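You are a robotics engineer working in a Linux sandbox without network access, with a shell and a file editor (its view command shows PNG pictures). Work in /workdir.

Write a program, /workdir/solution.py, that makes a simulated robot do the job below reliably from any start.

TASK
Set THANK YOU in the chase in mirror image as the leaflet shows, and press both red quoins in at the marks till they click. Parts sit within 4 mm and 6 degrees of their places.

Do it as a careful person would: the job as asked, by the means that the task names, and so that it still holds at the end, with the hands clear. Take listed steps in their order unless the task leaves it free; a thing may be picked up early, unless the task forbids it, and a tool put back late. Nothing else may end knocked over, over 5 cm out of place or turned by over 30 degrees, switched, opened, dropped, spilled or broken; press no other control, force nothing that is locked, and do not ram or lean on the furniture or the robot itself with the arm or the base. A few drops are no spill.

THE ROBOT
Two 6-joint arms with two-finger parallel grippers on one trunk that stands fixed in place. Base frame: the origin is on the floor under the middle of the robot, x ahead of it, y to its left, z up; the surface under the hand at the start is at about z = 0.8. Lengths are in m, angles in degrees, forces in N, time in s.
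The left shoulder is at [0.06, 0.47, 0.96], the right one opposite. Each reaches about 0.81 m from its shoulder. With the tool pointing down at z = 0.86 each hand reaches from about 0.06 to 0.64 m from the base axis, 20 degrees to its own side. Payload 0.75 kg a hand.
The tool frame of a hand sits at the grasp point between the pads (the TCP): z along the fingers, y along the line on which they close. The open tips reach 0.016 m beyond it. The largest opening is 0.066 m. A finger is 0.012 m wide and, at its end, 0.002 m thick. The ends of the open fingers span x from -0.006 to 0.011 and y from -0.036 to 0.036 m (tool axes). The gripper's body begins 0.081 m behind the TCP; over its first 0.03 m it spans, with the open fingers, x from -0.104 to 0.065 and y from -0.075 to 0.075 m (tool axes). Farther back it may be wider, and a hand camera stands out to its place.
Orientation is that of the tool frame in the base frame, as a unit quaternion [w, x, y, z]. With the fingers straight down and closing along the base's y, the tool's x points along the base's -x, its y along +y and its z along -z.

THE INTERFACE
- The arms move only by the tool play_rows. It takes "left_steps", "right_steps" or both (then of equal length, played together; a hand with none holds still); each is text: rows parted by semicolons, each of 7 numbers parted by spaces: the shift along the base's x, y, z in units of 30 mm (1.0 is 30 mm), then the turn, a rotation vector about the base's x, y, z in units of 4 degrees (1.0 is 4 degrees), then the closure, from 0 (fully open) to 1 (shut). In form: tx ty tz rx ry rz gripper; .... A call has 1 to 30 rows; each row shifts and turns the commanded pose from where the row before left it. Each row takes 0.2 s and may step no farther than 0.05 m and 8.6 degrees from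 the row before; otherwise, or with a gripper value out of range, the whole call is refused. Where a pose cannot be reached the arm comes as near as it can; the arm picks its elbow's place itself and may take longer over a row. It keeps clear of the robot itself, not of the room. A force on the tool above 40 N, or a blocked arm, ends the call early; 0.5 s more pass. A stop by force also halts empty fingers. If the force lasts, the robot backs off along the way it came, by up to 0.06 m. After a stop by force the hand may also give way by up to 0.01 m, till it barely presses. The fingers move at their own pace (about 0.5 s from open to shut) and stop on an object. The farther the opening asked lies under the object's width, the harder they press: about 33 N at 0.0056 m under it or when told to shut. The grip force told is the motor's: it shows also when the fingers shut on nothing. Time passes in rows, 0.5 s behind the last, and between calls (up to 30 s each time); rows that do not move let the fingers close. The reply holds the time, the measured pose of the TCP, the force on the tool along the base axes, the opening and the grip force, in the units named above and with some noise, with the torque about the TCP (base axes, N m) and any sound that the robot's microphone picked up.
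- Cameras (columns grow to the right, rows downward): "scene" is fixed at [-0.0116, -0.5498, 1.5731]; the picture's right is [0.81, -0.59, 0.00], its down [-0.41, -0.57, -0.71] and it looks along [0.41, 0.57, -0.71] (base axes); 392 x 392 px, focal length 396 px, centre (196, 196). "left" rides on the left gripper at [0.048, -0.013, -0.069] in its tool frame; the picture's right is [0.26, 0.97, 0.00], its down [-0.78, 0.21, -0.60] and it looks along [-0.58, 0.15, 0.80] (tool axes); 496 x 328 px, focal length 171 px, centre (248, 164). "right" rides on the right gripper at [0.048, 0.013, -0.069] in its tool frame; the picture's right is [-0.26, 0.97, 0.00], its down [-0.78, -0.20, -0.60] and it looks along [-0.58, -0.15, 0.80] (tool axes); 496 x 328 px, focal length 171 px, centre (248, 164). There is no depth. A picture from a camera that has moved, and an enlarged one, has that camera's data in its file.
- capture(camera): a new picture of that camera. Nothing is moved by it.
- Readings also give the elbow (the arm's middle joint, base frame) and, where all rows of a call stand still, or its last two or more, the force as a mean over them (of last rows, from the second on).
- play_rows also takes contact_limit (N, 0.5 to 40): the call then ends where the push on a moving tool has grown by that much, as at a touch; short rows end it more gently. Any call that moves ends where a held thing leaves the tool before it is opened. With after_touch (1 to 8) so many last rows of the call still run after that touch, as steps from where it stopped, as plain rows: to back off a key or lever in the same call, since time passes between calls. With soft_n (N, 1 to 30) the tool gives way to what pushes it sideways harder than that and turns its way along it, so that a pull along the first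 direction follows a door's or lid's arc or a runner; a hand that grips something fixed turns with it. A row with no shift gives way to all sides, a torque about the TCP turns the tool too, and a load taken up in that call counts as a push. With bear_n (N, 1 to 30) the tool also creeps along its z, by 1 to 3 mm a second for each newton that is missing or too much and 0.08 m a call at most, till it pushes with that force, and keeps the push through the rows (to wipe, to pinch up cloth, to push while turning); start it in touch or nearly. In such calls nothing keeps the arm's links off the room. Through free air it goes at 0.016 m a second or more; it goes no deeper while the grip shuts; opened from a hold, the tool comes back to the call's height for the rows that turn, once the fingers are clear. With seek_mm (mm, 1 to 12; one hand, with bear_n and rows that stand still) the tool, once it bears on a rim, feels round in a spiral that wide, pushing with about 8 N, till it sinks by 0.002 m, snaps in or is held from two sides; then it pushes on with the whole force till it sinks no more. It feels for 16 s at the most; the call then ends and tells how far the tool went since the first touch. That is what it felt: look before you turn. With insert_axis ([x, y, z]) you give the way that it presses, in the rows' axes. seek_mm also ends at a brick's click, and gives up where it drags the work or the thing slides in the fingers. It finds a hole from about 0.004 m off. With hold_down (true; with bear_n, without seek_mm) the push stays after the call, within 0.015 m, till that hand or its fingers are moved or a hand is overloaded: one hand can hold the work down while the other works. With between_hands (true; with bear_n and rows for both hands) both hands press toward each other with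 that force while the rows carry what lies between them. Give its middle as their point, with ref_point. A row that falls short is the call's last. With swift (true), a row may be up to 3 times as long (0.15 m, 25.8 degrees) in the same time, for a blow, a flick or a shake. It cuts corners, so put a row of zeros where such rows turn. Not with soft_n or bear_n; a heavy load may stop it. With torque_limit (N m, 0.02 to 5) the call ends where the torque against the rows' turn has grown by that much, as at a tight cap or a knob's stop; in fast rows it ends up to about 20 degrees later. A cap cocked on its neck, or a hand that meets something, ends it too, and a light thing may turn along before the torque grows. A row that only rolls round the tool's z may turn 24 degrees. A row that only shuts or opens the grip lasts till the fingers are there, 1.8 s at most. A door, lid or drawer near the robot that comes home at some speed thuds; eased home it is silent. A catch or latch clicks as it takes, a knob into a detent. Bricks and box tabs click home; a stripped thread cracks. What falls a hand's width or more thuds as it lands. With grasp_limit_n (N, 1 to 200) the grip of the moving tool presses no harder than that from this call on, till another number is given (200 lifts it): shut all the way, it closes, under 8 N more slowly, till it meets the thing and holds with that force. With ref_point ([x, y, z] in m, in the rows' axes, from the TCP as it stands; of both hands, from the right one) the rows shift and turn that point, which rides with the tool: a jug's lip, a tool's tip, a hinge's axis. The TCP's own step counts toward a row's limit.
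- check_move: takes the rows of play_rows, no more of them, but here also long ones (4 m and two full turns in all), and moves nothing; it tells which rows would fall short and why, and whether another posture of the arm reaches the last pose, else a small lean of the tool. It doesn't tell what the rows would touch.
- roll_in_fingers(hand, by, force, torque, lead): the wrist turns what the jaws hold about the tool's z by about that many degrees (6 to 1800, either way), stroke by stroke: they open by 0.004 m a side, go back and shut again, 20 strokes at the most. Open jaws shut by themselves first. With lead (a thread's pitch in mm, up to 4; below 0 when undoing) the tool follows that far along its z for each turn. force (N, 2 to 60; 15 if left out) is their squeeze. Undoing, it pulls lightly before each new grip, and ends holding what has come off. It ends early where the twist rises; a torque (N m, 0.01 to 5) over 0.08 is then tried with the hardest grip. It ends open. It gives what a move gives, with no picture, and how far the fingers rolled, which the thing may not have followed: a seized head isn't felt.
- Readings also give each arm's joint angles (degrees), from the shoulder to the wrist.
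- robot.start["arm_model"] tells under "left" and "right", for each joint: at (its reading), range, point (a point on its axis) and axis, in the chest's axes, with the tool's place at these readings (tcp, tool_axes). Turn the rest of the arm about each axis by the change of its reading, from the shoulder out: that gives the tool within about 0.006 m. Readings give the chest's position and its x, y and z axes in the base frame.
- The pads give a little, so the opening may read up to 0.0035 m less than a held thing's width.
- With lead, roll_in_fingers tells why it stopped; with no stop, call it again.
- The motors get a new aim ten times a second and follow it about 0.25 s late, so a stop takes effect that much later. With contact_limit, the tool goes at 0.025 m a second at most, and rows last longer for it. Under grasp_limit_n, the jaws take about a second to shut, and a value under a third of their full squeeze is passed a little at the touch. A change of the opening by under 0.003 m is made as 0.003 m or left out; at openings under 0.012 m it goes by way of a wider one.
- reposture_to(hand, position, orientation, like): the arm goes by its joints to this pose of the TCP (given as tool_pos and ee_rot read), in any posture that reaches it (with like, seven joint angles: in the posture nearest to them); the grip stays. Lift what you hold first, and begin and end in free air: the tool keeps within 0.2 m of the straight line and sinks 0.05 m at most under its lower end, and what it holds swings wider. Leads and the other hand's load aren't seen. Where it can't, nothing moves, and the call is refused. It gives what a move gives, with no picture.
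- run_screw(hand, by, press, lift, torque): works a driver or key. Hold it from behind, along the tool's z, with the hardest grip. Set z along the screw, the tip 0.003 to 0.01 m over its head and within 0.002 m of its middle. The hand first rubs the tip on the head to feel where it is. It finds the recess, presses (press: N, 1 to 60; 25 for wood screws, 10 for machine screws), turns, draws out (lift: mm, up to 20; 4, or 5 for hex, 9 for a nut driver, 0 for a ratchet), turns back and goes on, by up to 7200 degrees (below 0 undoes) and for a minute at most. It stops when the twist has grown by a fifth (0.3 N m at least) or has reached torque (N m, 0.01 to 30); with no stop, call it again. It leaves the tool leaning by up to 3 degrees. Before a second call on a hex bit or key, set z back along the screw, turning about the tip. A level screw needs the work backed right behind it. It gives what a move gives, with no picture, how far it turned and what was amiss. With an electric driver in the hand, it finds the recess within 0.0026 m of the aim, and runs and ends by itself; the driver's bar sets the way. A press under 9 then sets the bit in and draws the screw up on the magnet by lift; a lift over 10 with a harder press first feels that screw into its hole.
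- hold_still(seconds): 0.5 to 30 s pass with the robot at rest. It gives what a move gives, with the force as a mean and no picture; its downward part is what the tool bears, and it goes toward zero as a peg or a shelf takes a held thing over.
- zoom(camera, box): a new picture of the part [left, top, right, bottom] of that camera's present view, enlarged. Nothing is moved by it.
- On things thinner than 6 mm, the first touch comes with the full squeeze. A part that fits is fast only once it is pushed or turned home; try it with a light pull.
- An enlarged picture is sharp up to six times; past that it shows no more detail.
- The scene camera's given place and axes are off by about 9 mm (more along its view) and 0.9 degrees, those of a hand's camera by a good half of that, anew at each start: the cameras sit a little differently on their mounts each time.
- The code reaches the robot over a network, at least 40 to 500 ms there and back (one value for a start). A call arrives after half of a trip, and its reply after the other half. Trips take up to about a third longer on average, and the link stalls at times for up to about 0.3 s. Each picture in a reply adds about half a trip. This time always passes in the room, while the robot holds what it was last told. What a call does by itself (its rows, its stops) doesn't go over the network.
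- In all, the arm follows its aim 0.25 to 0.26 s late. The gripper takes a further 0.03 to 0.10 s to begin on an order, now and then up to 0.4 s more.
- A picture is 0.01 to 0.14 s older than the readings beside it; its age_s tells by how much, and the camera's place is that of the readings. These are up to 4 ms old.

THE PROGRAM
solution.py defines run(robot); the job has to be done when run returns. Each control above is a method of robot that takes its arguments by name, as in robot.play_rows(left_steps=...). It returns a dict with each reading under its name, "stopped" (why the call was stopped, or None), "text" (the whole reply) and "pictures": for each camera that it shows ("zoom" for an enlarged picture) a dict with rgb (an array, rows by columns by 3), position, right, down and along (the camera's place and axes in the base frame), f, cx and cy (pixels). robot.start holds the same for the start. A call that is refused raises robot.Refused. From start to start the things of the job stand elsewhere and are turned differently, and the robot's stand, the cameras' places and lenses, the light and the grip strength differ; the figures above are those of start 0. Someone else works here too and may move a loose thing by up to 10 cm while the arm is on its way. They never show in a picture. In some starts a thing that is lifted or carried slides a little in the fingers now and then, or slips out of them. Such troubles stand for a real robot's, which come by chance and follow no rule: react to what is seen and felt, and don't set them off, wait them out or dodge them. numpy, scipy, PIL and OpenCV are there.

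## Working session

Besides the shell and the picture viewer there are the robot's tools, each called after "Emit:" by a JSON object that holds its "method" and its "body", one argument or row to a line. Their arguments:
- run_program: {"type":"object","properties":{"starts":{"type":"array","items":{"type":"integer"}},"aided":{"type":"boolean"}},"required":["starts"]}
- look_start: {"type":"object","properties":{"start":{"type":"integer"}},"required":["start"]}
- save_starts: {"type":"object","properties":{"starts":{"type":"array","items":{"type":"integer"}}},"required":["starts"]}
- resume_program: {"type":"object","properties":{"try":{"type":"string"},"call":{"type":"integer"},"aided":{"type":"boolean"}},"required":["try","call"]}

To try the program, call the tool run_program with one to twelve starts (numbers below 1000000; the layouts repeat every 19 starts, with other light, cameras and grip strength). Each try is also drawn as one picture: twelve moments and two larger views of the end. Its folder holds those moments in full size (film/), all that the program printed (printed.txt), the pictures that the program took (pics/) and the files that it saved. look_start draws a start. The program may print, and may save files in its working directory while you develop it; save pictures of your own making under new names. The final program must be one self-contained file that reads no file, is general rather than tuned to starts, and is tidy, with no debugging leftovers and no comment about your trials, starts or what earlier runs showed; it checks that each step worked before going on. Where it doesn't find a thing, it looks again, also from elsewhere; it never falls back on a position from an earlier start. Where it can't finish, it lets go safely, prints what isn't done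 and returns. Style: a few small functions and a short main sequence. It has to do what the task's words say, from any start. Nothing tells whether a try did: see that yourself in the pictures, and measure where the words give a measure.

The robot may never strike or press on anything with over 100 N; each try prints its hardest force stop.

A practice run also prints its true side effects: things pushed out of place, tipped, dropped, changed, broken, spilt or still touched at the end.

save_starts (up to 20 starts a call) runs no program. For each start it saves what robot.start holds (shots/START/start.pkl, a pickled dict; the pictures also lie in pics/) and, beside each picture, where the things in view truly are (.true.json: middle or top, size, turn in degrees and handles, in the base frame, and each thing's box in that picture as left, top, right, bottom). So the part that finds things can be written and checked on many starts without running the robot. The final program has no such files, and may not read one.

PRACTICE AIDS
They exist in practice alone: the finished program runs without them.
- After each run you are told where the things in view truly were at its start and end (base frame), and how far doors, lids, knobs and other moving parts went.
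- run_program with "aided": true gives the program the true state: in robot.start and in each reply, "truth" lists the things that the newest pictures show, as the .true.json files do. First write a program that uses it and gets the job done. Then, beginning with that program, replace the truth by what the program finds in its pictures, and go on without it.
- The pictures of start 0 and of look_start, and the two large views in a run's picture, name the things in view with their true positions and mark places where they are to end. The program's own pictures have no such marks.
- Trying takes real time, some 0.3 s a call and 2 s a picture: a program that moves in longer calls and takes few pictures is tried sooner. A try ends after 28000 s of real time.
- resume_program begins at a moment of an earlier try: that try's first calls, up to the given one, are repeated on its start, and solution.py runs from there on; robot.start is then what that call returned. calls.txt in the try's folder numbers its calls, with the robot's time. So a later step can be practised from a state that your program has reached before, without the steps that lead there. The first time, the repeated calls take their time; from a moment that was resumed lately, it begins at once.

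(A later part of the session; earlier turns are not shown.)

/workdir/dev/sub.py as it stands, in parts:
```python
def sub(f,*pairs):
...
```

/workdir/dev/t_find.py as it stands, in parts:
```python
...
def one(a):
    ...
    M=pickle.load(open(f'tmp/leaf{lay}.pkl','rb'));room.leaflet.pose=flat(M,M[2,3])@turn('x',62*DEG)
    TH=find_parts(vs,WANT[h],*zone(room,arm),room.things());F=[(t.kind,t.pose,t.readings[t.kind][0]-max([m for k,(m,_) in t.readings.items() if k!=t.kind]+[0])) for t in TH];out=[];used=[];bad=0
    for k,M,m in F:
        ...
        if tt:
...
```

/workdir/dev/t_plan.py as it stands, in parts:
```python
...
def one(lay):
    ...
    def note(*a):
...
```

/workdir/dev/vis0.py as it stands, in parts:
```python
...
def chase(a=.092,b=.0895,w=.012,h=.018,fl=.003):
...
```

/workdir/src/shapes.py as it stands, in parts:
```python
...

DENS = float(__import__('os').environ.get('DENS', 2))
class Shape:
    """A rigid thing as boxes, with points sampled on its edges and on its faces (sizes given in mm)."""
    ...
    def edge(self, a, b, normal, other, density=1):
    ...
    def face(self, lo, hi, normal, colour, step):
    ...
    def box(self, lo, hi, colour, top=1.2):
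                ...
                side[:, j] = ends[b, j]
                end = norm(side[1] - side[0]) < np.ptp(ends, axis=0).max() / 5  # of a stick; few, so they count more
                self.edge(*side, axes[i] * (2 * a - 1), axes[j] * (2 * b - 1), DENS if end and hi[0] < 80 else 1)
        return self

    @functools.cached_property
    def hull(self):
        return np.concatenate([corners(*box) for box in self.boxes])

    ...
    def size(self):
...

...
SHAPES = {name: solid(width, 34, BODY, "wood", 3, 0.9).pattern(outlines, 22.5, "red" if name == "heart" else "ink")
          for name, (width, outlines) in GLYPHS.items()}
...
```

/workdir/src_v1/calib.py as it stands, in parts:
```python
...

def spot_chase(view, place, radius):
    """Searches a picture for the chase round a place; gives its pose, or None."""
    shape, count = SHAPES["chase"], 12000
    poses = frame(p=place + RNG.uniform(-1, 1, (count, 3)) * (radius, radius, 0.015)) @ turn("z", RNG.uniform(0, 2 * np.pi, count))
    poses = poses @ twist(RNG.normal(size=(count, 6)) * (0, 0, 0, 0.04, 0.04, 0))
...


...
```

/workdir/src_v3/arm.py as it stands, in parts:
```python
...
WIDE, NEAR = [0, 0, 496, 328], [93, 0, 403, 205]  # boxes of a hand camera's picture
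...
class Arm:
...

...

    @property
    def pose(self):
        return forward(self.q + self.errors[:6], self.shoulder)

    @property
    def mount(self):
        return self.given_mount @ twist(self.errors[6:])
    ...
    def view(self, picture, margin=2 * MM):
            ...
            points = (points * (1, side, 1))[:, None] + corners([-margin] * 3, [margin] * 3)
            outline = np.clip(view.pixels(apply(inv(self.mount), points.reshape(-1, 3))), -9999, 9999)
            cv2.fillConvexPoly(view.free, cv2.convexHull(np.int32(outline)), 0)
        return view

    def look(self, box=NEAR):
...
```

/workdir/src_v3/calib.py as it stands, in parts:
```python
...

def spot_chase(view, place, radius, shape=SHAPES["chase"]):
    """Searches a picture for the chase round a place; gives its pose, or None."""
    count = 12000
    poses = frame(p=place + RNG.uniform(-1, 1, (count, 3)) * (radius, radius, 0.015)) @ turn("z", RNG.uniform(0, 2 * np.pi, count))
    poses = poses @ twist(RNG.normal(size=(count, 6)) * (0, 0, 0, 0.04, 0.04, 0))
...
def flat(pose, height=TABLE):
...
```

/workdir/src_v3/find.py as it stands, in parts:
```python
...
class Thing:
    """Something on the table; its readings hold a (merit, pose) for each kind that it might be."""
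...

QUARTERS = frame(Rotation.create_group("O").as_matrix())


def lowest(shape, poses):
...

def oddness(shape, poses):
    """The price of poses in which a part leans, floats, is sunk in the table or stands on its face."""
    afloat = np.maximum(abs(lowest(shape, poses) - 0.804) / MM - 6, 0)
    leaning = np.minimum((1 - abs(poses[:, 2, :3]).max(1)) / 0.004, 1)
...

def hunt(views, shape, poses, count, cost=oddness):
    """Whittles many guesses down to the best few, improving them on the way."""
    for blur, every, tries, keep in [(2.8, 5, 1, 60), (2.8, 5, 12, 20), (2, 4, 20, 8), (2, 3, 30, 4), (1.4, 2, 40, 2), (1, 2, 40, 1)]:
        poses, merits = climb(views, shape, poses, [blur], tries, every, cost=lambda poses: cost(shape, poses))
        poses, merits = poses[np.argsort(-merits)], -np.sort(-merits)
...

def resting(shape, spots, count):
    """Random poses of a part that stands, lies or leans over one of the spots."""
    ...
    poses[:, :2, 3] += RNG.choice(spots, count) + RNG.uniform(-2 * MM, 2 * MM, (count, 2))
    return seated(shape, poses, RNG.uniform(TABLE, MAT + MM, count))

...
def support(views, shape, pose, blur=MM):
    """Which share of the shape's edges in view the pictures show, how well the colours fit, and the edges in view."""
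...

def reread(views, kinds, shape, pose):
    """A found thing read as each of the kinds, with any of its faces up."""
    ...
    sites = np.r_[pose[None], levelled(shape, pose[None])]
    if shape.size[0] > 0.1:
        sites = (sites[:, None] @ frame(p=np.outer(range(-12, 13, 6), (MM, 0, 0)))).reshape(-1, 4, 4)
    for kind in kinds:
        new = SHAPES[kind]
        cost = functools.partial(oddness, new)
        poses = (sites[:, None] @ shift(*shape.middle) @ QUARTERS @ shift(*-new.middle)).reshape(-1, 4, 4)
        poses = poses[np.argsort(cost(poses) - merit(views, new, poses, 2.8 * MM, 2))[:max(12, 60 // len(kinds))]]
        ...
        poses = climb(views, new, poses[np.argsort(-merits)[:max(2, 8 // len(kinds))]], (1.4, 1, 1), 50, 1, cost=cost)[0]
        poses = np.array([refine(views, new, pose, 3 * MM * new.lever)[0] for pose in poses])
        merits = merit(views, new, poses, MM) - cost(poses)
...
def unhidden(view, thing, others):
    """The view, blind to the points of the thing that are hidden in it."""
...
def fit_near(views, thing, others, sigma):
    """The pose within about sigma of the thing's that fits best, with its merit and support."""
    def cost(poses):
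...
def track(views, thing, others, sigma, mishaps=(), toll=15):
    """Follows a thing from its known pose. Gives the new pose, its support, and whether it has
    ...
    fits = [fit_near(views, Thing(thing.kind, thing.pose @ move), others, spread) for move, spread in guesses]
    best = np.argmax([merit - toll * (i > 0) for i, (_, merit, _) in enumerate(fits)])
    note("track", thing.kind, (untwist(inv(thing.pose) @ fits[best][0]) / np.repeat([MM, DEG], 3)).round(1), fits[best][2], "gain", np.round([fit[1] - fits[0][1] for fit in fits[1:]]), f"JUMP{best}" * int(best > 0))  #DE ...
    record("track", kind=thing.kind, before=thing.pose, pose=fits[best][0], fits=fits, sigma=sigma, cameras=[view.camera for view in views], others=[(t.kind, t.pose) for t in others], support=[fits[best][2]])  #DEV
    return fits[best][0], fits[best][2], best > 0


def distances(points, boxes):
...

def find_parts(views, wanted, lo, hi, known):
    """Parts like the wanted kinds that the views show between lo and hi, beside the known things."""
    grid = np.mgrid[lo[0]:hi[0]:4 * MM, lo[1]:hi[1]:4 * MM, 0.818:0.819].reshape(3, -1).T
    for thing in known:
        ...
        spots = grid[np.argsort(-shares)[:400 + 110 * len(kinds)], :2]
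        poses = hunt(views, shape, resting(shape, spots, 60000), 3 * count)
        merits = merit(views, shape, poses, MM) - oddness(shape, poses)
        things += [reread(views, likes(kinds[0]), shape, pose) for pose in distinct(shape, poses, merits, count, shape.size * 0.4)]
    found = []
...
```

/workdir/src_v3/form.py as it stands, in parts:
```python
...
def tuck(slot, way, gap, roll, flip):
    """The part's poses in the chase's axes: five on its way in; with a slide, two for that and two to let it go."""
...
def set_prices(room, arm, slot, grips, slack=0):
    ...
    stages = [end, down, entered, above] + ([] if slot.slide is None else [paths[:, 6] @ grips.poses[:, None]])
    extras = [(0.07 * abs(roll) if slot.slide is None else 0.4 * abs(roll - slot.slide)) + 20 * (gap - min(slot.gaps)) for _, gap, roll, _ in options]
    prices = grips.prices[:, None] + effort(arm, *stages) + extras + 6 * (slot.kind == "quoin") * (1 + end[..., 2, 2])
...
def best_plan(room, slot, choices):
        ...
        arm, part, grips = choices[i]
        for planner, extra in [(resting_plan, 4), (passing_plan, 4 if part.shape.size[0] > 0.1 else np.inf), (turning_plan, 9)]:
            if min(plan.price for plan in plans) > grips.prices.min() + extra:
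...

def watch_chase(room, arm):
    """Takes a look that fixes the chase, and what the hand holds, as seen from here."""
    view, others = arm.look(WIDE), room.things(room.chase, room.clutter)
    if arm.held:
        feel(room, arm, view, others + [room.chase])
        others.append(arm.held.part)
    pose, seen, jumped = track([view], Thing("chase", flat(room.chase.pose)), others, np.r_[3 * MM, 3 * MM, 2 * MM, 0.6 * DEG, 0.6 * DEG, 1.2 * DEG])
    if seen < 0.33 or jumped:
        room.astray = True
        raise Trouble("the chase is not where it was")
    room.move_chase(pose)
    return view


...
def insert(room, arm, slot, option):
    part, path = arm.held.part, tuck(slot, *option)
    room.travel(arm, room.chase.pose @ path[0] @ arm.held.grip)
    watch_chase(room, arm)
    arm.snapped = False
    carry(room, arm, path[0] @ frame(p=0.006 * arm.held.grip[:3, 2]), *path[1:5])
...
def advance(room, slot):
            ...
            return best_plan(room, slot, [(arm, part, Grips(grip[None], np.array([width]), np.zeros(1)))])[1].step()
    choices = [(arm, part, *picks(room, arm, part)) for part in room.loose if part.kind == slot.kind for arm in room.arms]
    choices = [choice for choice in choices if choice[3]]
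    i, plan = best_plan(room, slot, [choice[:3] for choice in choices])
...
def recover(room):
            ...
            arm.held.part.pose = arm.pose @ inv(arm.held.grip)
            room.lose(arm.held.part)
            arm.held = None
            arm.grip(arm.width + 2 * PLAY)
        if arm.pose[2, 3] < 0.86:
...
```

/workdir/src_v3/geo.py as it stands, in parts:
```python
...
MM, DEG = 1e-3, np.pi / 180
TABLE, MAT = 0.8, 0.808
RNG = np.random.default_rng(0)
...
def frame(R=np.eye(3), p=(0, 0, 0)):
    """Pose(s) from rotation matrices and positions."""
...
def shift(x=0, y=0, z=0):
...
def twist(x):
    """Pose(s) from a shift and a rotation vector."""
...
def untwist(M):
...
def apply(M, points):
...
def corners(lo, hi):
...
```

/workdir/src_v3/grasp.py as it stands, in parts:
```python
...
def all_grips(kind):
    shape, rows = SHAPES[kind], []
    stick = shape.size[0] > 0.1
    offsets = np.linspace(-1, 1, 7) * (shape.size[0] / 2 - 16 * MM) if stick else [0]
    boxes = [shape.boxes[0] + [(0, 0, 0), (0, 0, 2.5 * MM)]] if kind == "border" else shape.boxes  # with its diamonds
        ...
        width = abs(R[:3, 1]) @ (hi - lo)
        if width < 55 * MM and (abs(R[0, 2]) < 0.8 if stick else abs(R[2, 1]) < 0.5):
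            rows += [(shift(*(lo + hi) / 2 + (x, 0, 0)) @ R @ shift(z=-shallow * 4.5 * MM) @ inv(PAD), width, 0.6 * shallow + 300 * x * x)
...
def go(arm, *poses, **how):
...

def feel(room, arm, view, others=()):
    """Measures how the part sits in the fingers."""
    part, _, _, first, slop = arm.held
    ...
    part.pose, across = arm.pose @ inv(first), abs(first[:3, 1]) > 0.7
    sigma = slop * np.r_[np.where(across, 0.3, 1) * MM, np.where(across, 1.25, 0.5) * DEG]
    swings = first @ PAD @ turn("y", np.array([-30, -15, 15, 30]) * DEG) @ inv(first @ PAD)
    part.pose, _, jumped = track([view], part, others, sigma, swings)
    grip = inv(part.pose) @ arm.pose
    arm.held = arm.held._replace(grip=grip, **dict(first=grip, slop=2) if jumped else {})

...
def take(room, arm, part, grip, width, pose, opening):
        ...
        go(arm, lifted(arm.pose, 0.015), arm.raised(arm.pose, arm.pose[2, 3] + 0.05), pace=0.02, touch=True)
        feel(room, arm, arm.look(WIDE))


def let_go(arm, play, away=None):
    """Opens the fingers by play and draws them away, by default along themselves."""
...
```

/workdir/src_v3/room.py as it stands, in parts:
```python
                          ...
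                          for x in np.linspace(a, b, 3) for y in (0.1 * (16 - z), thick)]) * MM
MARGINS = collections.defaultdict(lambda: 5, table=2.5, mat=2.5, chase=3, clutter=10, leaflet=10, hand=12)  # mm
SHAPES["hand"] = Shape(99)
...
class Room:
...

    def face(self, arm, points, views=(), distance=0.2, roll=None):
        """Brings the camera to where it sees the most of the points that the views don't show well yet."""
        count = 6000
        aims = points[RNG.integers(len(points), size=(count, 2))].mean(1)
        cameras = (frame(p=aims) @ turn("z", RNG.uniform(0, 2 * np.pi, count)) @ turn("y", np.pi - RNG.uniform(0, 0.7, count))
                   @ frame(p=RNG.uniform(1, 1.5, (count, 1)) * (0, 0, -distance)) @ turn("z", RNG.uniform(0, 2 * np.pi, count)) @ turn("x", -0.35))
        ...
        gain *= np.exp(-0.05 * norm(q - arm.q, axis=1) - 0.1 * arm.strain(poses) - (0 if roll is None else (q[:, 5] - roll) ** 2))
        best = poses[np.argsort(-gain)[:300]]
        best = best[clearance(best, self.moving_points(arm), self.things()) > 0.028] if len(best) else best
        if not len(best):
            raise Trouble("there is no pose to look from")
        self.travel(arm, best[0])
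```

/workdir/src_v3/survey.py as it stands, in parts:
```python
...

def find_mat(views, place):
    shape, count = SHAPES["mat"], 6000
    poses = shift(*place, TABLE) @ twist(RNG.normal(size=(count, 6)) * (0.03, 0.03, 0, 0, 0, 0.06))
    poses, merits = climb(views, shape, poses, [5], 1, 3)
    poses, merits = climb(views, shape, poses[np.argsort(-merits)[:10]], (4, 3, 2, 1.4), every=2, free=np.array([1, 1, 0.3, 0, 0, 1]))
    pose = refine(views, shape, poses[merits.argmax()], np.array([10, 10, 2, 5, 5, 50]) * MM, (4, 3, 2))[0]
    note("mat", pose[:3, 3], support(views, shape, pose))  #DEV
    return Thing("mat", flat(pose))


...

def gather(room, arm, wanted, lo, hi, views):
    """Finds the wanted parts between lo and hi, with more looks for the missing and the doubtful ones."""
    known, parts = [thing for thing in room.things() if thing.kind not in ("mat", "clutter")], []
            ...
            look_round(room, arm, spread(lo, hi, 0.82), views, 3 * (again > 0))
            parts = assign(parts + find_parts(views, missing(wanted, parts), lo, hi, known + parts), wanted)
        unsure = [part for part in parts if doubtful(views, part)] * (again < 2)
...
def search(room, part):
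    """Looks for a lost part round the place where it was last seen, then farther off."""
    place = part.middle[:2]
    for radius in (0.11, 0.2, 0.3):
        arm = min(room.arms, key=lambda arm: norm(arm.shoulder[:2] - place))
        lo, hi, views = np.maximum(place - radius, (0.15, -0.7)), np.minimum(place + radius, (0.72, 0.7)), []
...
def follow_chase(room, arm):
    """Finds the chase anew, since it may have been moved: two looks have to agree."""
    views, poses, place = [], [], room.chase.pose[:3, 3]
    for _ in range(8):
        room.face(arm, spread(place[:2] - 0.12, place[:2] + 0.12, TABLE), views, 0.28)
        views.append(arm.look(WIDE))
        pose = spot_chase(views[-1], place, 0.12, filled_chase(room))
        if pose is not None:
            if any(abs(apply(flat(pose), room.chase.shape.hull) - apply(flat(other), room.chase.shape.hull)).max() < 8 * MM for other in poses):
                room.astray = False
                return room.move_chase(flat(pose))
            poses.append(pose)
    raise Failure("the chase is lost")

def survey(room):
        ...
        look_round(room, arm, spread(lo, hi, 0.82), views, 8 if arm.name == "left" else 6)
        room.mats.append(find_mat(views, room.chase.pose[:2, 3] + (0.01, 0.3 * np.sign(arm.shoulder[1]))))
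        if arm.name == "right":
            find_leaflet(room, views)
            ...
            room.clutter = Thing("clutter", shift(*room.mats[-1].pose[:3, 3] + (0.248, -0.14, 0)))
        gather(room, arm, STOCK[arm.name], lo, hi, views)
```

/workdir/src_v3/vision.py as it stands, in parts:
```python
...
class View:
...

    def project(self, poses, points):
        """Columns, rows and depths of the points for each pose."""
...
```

```bash
cd /workdir && python3 - <<'EOF'
import sys;sys.path.insert(0,'dev')
from sub import sub
sub('src/shapes.py',"DENS = float(__import__('os').environ.get('DENS', 2))\n","",
"""                end = norm(side[1] - side[0]) < np.ptp(ends, axis=0).max() / 5  # of a stick; few, so they count more
                self.edge(*side, axes[i] * (2 * a - 1), axes[j] * (2 * b - 1), DENS if end and hi[0] < 80 else 1)
""","""                short = norm(side[1] - side[0]) < np.ptp(ends, axis=0).max() / 5  # a stick's ends have to count
                self.edge(*side, axes[i] * (2 * a - 1), axes[j] * (2 * b - 1), 3 if short else 1)
""",
"""    @functools.cached_property
    def middle(self):""","""    @property
    def stick(self):
        return self.size[0] > 5 * self.size[1]

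    @functools.cached_property
    def middle(self):""")
sub('src/vision.py',"""    def project(self, poses, points):""",'''    def mask(self, points):
        """Blinds the view within the outline of points in the camera's axes."""
        cv2.fillConvexPoly(self.free, cv2.convexHull(np.int32(np.clip(self.pixels(points), -9999, 9999))), 0)

    def project(self, poses, points):''')
sub('src/arm.py',"""            outline = np.clip(view.pixels(apply(inv(self.mount), points.reshape(-1, 3))), -9999, 9999)
            cv2.fillConvexPoly(view.free, cv2.convexHull(np.int32(outline)), 0)
""","""            view.mask(apply(inv(self.mount), points.reshape(-1, 3)))
""")
sub('src/find.py','''def oddness(shape, poses):
    """The price of poses in which a part leans, floats, is sunk in the table or stands on its face."""
    afloat = np.maximum(abs(lowest(shape, poses) - 0.804) / MM - 6, 0)''','''def oddness(shape, poses, level):
    """The price of poses in which a part leans, floats, is sunk below the level or stands on its face."""
    afloat = np.maximum(abs(lowest(shape, poses) - level) / MM - 6, 0)''',
"QUARTERS = frame(Rotation.create_group(\"O\").as_matrix())\n","QUARTERS = frame(Rotation.create_group(\"O\").as_matrix())\nLOW, HIGH = 0.804, 0.825  # about where parts rest: on the table or a mat, and on top of the form\n",
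"def hunt(views, shape, poses, count, cost=oddness):","def hunt(views, shape, poses, count, level):",
"cost=lambda poses: cost(shape, poses))","cost=lambda poses: oddness(shape, poses, level))",
"def resting(shape, spots, count):","def resting(shape, spots, count, level):",
"RNG.uniform(TABLE, MAT + MM, count))","level + RNG.uniform(-4 * MM, 5 * MM, count))",
'''def reread(views, kinds, shape, pose):''','''def lengthwise(views, shape, pose, toll=0):
    """A stick's pose slid along it to where it fits best, which its long edges leave open."""
    steps = np.arange(-60, 61) * shape.stick
    poses = pose @ frame(p=np.outer(steps, (MM, 0, 0)))
    return poses[np.argmax(merit(views, shape, poses, MM) - toll * (abs(steps) > 2))]


def reread(views, kinds, shape, pose):''',
"    if shape.size[0] > 0.1:\n        sites","    if shape.stick:\n        sites",
"        cost = functools.partial(oddness, new)\n","        cost = functools.partial(oddness, new, level=LOW if lowest(shape, pose) < (LOW + HIGH) / 2 else HIGH)\n",
"refine(views, new, pose, 3 * MM * new.lever)[0] for pose in poses])","refine(views, new, lengthwise(views, new, pose), 3 * MM * new.lever)[0] for pose in poses])",
'''    best = np.argmax([merit - toll * (i > 0) for i, (_, merit, _) in enumerate(fits)])
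''','''    best = np.argmax([merit - toll * (i > 0) for i, (_, merit, _) in enumerate(fits)])
    found = Thing(thing.kind, fits[best][0])
    slid = lengthwise([unhidden(view, found, others) for view in views], thing.shape, found.pose, toll / 2)
    if norm(slid - found.pose) > 2.5 * MM:
        fits, best = fits + [fit_near(views, Thing(thing.kind, slid), others, sigma)], len(fits)
''',
"def find_parts(views, wanted, lo, hi, known):","def find_parts(views, wanted, lo, hi, known, level):",
"""    grid = np.mgrid[lo[0]:hi[0]:4 * MM, lo[1]:hi[1]:4 * MM, 0.818:0.819].reshape(3, -1).T""",
"""    grid = np.mgrid[lo[0]:hi[0]:4 * MM, lo[1]:hi[1]:4 * MM, :1].reshape(3, -1).T + (0, 0, level + 14 * MM)""",
"hunt(views, shape, resting(shape, spots, 60000), 3 * count)","hunt(views, shape, resting(shape, spots, 60000, level), 3 * count, level)",
"merit(views, shape, poses, MM) - oddness(shape, poses)\n","merit(views, shape, poses, MM) - oddness(shape, poses, level)\n")
sub('src/room.py','''    def face(self, arm, points, views=(), distance=0.2, roll=None):
        """Brings the camera to where it sees the most of the points that the views don't show well yet."""
        count = 6000
''','''    def face(self, arm, points, views=(), distance=0.2, roll=None, beside=None):
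        """Brings the camera to where it sees the most of the points that the views don't show well yet;
        with the other hand's pose as beside, it keeps off that hand and looks along the line on which it closes."""
        count, slopes = 6000, (0, 0.7) if beside is None else (0.5, 1)
''',"np.pi - RNG.uniform(0, 0.7, count))","np.pi - RNG.uniform(*slopes, count))",
'''        best = poses[np.argsort(-gain)[:300]]
''','''        if beside is not None:
            rays, (mine, theirs) = cameras[:, :3, 3] - points.mean(0), (apply(hand, SPINE) for hand in (poses, beside))
            gain *= (rays @ beside[:3, 1] / norm(rays, axis=1)) ** 4
            gain *= (norm(mine[:, :, None] - theirs, axis=-1).min((1, 2)) > 0.21) & ((mine - theirs)[:, -1, 1] * np.sign(arm.shoulder[1]) > 0.15)
        best = poses[np.argsort(-gain)[:min(300, np.count_nonzero(gain))]]
''',"        self.travel(arm, best[0])","        self.travel(arm, best[0], alone=beside is None)",
"MARGINS = collections","SPINE = np.outer((0, 0.1, 0.2), (0, 0, -1))\nMARGINS = collections")
sub('src/survey.py','''def find_mat(views, place):
    shape, count = SHAPES["mat"], 6000
    poses = shift(*place, TABLE) @ twist(RNG.normal(size=(count, 6)) * (0.03, 0.03, 0, 0, 0, 0.06))
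    poses, merits = climb(views, shape, poses, [5], 1, 3)
    poses, merits = climb(views, shape, poses[np.argsort(-merits)[:10]], (4, 3, 2, 1.4), every=2, free=np.array([1, 1, 0.3, 0, 0, 1]))
    pose = refine(views, shape, poses[merits.argmax()], np.array([10, 10, 2, 5, 5, 50]) * MM, (4, 3, 2))[0]
    note("mat", pose[:3, 3], support(views, shape, pose))  #DEV
    return Thing("mat", flat(pose))
''','''def find_flat(views, shape, pose, off, turned):
    """The pose of a thing that lies flat on the table, about so far off and so much turned from the given one."""
    poses = pose @ twist(RNG.normal(size=(int(4e5 * off), 6)) * (off, off, 0, 0, 0, turned))
    poses, merits = climb(views, shape, poses, [5], 1, 3)
    poses, merits = climb(views, shape, poses[np.argsort(-merits)[:20]], (4, 3, 2, 1.4), every=2, free=np.array([1, 1, 0.3, 0, 0, 1]))
    pose = refine(views, shape, poses[merits.argmax()], np.array([10, 10, 2, 5, 5, 50]) * MM, (4, 3, 2))[0]
    note("flat", pose[:3, 3], support(views, shape, pose))  #DEV
    return flat(pose)
''',
"def gather(room, arm, wanted, lo, hi, views):","def gather(room, arm, wanted, lo, hi, views, level=LOW):",
"lo, hi, known + parts), wanted)","lo, hi, known + parts, level), wanted)",
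'''    """Looks for a lost part round the place where it was last seen, then farther off."""
    place = part.middle[:2]
    for radius in (0.11, 0.2, 0.3):
''','''    """Looks for a lost part round the place where it was last seen, on top of the form, and farther off."""
    last, form = part.middle[:2], room.chase.pose[:2, 3]
    for place, radius, level in [(last, 0.12, LOW), (form, 0.11, HIGH), (last, 0.2, LOW), (last, 0.32, LOW)]:
''',"lo, hi, views):\n            return","lo, hi, views, level):\n            return",
'''    """Finds the chase anew, since it may have been moved: two looks have to agree."""
    views, poses, place = [], [], room.chase.pose[:3, 3]
    for _ in range(8):
        room.face(arm, spread(place[:2] - 0.12, place[:2] + 0.12, TABLE), views, 0.28)
        views.append(arm.look(WIDE))
        pose = spot_chase(views[-1], place, 0.12, filled_chase(room))
        if pose is not None:
            if any(abs(apply(flat(pose), room.chase.shape.hull) - apply(flat(other), room.chase.shape.hull)).max() < 8 * MM for other in poses):
                room.astray = False
                return room.move_chase(flat(pose))
            poses.append(pose)
''','''    """Finds the chase anew, since it may have been moved."""
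    views, place, shape = [], room.chase.pose[:2, 3], filled_chase(room)
    for off in (0.05, 0.07, 0.09, 0.12):
        look_round(room, arm, spread(place - 2.5 * off, place + 2.5 * off, TABLE), views, 3, 0.26)
        pose = find_flat(views, shape, flat(room.chase.pose), off, 5 * off)
        if support(views, shape, pose)[0] > 0.36:
            room.astray = False
            return room.move_chase(pose)
''',
'''        room.mats.append(find_mat(views, room.chase.pose[:2, 3] + (0.01, 0.3 * np.sign(arm.shoulder[1]))))
''','''        middle = shift(*room.chase.pose[:2, 3] + (0.01, 0.3 * np.sign(arm.shoulder[1])), TABLE)
        room.mats.append(Thing("mat", find_flat(views, SHAPES["mat"], middle, 0.03, 0.06)))
''',
'''        gather(room, arm, STOCK[arm.name], lo, hi, views)''','''        found = gather(room, arm, STOCK[arm.name], lo, hi, views)
        room.lost += [Thing(kind, middle) for kind in missing(STOCK[arm.name], found)]''')
sub('src/calib.py',"def spot_chase(view, place, radius, shape=SHAPES[\"chase\"]):","def spot_chase(view, place, radius):","    count = 12000\n","    shape, count = SHAPES[\"chase\"], 12000\n")
sub('src/grasp.py',"    stick = shape.size[0] > 0.1\n    offsets = np.linspace(-1, 1, 7) * (shape.size[0] / 2 - 16 * MM) if stick else [0]","    offsets = np.linspace(-1, 1, 7) * (shape.size[0] / 2 - 16 * MM) if shape.stick else [0]",
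"< 0.8 if stick else","< 0.8 if shape.stick else",
'''def feel(room, arm, view, others=()):
    """Measures how the part sits in the fingers."""''','''def feel(arm, views, others=()):
    """Measures how the part sits in the fingers; a second view is one from the side, which tells more."""''',
'''    sigma = slop * np.r_[np.where(across, 0.3, 1) * MM, np.where(across, 1.25, 0.5) * DEG]
''','''    free = 3 if len(views) > 1 else slop
    sigma = np.r_[np.where(across, 0.3 * slop, free) * MM, np.where(across, 1.25 * free, 0.5 * slop) * DEG]
''',"track([view], part, others, sigma, swings)","track(views, part, others, sigma, swings)",
'''    arm.held = arm.held._replace(grip=grip, **dict(first=grip, slop=2) if jumped else {})''',
'''    arm.held = arm.held._replace(grip=grip, first=grip if jumped or len(views) > 1 else first, slop=2 if jumped else slop)''',
"        feel(room, arm, arm.look(WIDE))\n\n\ndef let_go","        feel(arm, [arm.look(WIDE)])\n\n\ndef let_go",
"    feel(room, arm, arm.look(WIDE))\n    go(arm, lifted","    feel(arm, [arm.look(WIDE)])\n    go(arm, lifted",
"    feel(room, arm, arm.look(WIDE))\n    taker","    feel(arm, [arm.look(WIDE)])\n    taker")
sub('src/form.py',"(0.07 * abs(roll) if slot.slide is None else 0.4 * abs(roll - slot.slide)) + 20","0.08 * abs(roll - (slot.slide or 0)) + 20",
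"4 if part.shape.size[0] > 0.1 else np.inf","4 if part.shape.stick else np.inf",
'''def watch_chase(room, arm):
    """Takes a look that fixes the chase, and what the hand holds, as seen from here."""
    view, others = arm.look(WIDE), room.things(room.chase, room.clutter)
    if arm.held:
        feel(room, arm, view, others + [room.chase])
        others.append(arm.held.part)
    pose, seen, jumped = track([view], Thing("chase", flat(room.chase.pose)), others, np.r_[3 * MM, 3 * MM, 2 * MM, 0.6 * DEG, 0.6 * DEG, 1.2 * DEG])
    if seen < 0.33 or jumped:
        room.astray = True
        raise Trouble("the chase is not where it was")
    room.move_chase(pose)
    return view
''','''def track_chase(room, view, others):
    return track([view], Thing("chase", flat(room.chase.pose)), others, np.r_[3 * MM, 3 * MM, 2 * MM, 0.6 * DEG, 0.6 * DEG, 1.2 * DEG])


def side_view(room, arm, others):
    """The other hand's view of what this one holds, lined up with this one's by the chase."""
    view = room.other(arm).look()
    for box in SHAPES["hand"].boxes:
        view.mask(apply(inv(view.camera) @ arm.pose, corners(*box)))
    pose, seen, jumped = track_chase(room, view, others)
    if seen > 0.33 and not jumped:
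        view.camera = room.chase.pose @ inv(pose) @ view.camera
    return view


def watch_chase(room, arm):
    """Takes a look that fixes the chase, and what the hand holds, as seen from here."""
    view, others = arm.look(WIDE), room.things(room.chase, room.clutter)
    held = [Thing(arm.held.part.kind, arm.pose @ inv(arm.held.grip))] if arm.held else []
    pose, seen, jumped = track_chase(room, view, others + held)
    if seen < 0.33 or jumped:
        room.astray = True
        raise Trouble("the chase is not where it was")
    room.move_chase(pose)
    if held:
        feel(arm, [view, side_view(room, arm, others + held)] if room.other(arm) in room.busy else [view], others + [room.chase])
    return view
''',
'''    part, path = arm.held.part, tuck(slot, *option)
    room.travel(arm, room.chase.pose @ path[0] @ arm.held.grip)
    watch_chase(room, arm)
''','''    part, planned, path = arm.held.part, arm.held.grip, tuck(slot, *option)
    room.travel(arm, room.chase.pose @ path[0] @ planned)
    if part.shape.stick:
        room.face(room.other(arm), apply(room.chase.pose @ path[1], part.shape.hull * 1.3), distance=0.26, beside=arm.pose)
    watch_chase(room, arm)
    if (abs(untwist(inv(planned @ PAD) @ arm.held.grip @ PAD)) > np.repeat([6 * MM, 7 * DEG], 3)).any():
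        return  # the part sits otherwise in the fingers than the plan assumed
''',
'''    choices = [(arm, part, *picks(room, arm, part)) for part in room.loose if part.kind == slot.kind for arm in room.arms]
''','''    parts = [part for part in room.loose if part.kind == slot.kind]
    parts = [part for part in parts if abs(apply(inv(room.chase.pose), part.middle[None])).max() < 0.095] or parts  # first what lies in the chase
    choices = [(arm, part, *picks(room, arm, part)) for part in parts for arm in room.arms]
''',
'''            room.lose(arm.held.part)
            arm.held = None
''','''            room.lose(arm.held.part)
            arm.held, room.astray = None, True
''')
EOF
grep -n "find_mat\|find_parts\|hunt(\|oddness" dev/t_plan.py dev/t_find.py src/*.py | cut -c1-140
sed -i 's/room.things());F=/room.things(),LOW);F=/' dev/t_find.py
mkdir -p tmp/oldF; cp tmp/F*.pkl tmp/oldF/; time python3 dev/t_find.py "range(19)" r
```

```text
dev/t_plan.py:6:    if not os.path.exists(f): pickle.dump([find_mat(v,room.chase.pose[:2,3]+(0.01,s*.3)).pose for v,s in((vr,-1),(vs,1))],op
dev/t_find.py:5:    TH=find_parts(vs,WANT[h],*zone(room,arm),room.things());F=[(t.kind,t.pose,t.readings[t.kind][0]-max([m for k,(m,_) in t.
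src/find.py:48:def oddness(shape, poses, level):
src/find.py:64:def hunt(views, shape, poses, count, level):
src/find.py:67:        poses, merits = climb(views, shape, poses, [blur], tries, every, cost=lambda poses: oddness(shape, poses, level))
src/find.py:122:        cost = functools.partial(oddness, new, level=LOW if lowest(shape, pose) < (LOW + HIGH) / 2 else HIGH)
src/find.py:197:def find_parts(views, wanted, lo, hi, known, level):
src/find.py:209:        poses = hunt(views, shape, resting(shape, spots, 60000, level), 3 * count, level)
src/find.py:210:        merits = merit(views, shape, poses, MM) - oddness(shape, poses, level)
src/survey.py:69:            parts = assign(parts + find_parts(views, missing(wanted, parts), lo, hi, known + parts, level), wanted)
0 r 10s border?:111(33,39,592,m72) ONLY9
1 r 10s spacer?:24(39,33,410,m68) border/t0:91(29,35,558,m41) ONLY10
2 r 10s blue~:1(53,91,587,m266) spacer~:2(49,76,504,m192) border:1(37,22,967,m140) spacer~:1(46,63,437,m135) spacer~:18(31,49,379,m46) blue~:75(30,5,606,m13) ONLY10
3 r 11s spacer~:1(51,76,559,m220) spacer~:1(53,75,351,m142) 
4 r 11s ONLY7
5 r 12s spacer~:0(55,78,569,m250) blue~:1(46,79,483,m160) spacer~:48(32,30,342,m33)  MISS [('border', 90), ('border', 95)]
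6 r 10s 
7 r 10s 
8 r 10s spacer~:1(52,81,613,m258) border?:12(42,54,690,m193) side/t0:80(38,21,503,m63) spacer~:31(35,74,211,m44) ONLY10 MISS [('border', 12)]
9 r 10s spacer~:1(55,61,536,m216) spacer~:28(38,36,213,m33) ONLY9
11 r 9s spacer~:91(53,71,422,m152) spacer~:41(41,79,211,m61) spacer~:37(29,51,311,m53) ONLY10
10 r 10s 
12 r 10s blue~:97(37,10,576,m59) ONLY9
13 r 11s 
14 r 10s blue~:5(62,92,441,m227) spacer~:1(55,86,490,m223) 
15 r 10s 
17 r 9s spacer~:23(30,63,428,m61) ONLY9
16 r 10s  MISS [('spacer', 40)]
18 r 10s spacer~:0(53,82,524,m227) side?:2(31,47,310,m41) ONLY9
real	1m42.053s
user	3m8.833s
sys	0m3.928s
```

```bash
cd /workdir && ls && cat mk.sh && wc -l src/*.py dev/*.py
```

```text
dev
mk.sh
mont.py
nt.sh
pics
runs
shots
show.py
solution.py
src
src_v1
src_v2
src_v3
start0
tmp
#!/bin/bash
# mk.sh main.py : dev build (src modules + dev/devlog.py + the given main) -> solution.py
cd /workdir; M="geo shapes vision find arm room calib survey grasp form"
(cat src/geo.py dev/devlog.py; for f in $M; do [ $f != geo ] && [ -f src/$f.py ] && cat src/$f.py; done; cat "$@") | grep -v '#DEVIMPORT' > solution.py; python3 -c "import solution"
   166 src/arm.py
   135 src/calib.py
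   217 src/find.py
   348 src/form.py
    55 src/geo.py
   237 src/grasp.py
   157 src/room.py
   178 src/shapes.py
   129 src/survey.py
   169 src/vision.py
    32 dev/b2.py
    26 dev/base.py
    82 dev/boot.py
    38 dev/devlog.py
    25 dev/e1.py
    17 dev/e10.py
    15 dev/e11.py
     8 dev/e12.py
    14 dev/e2.py
    46 dev/e3.py
    13 dev/e4.py
    50 dev/e5.py
    19 dev/e6.py
    26 dev/e7.py
    29 dev/e8.py
    41 dev/e9.py
    30 dev/kin.py
    80 dev/ld.py
    10 dev/m1.py
    25 dev/m2.py
    27 dev/m3.py
    14 dev/m4.py
     8 dev/mv.py
    13 dev/sh.py
     5 dev/sub.py
    10 dev/t_b.py
    50 dev/t_ba.py
     5 dev/t_ba2.py
    57 dev/t_ba3.py
     8 dev/t_body.py
    17 dev/t_c.py
    33 dev/t_cal.py
    28 dev/t_cal2.py
    12 dev/t_cal3.py
    15 dev/t_cal4.py
    15 dev/t_cc.py
    36 dev/t_col.py
    21 dev/t_col2.py
    33 dev/t_col3.py
    13 dev/t_col4.py
    22 dev/t_col5.py
    59 dev/t_dim.py
    24 dev/t_dim2.py
    39 dev/t_f.py
     9 dev/t_fail.py
    14 dev/t_fc.py
    20 dev/t_find.py
    37 dev/t_fing.py
     7 dev/t_fing2.py
     7 dev/t_fing3.py
    26 dev/t_g.py
    11 dev/t_hand.py
    12 dev/t_hh.py
    20 dev/t_inh.py
     9 dev/t_j.py
    21 dev/t_k.py
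     9 dev/t_l4.py
    22 dev/t_lab.py
    13 dev/t_lay.py
     6 dev/t_leaf.py
    14 dev/t_m.py
     9 dev/t_m2.py
    17 dev/t_mat.py
    11 dev/t_mv.py
    14 dev/t_ortho.py
    45 dev/t_plan.py
     3 dev/t_q.py
     7 dev/t_q2.py
    16 dev/t_q3.py
     3 dev/t_s.py
    30 dev/t_sag.py
    12 dev/t_scan.py
    12 dev/t_search.py
    15 dev/t_stiff.py
     7 dev/t_stiff2.py
    10 dev/t_view.py
    14 dev/v.py
    11 dev/v_find.py
   116 dev/vis0.py
  3590 total
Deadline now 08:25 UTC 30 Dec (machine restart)
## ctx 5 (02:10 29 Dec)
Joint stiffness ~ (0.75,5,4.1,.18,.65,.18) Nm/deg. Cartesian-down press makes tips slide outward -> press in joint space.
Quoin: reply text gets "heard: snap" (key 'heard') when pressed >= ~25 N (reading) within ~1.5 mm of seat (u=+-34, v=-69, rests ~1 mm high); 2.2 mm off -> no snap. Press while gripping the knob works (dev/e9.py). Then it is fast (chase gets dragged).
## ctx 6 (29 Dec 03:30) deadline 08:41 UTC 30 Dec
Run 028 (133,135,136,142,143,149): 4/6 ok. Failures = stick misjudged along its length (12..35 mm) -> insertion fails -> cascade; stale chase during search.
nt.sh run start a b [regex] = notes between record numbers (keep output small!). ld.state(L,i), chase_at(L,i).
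```

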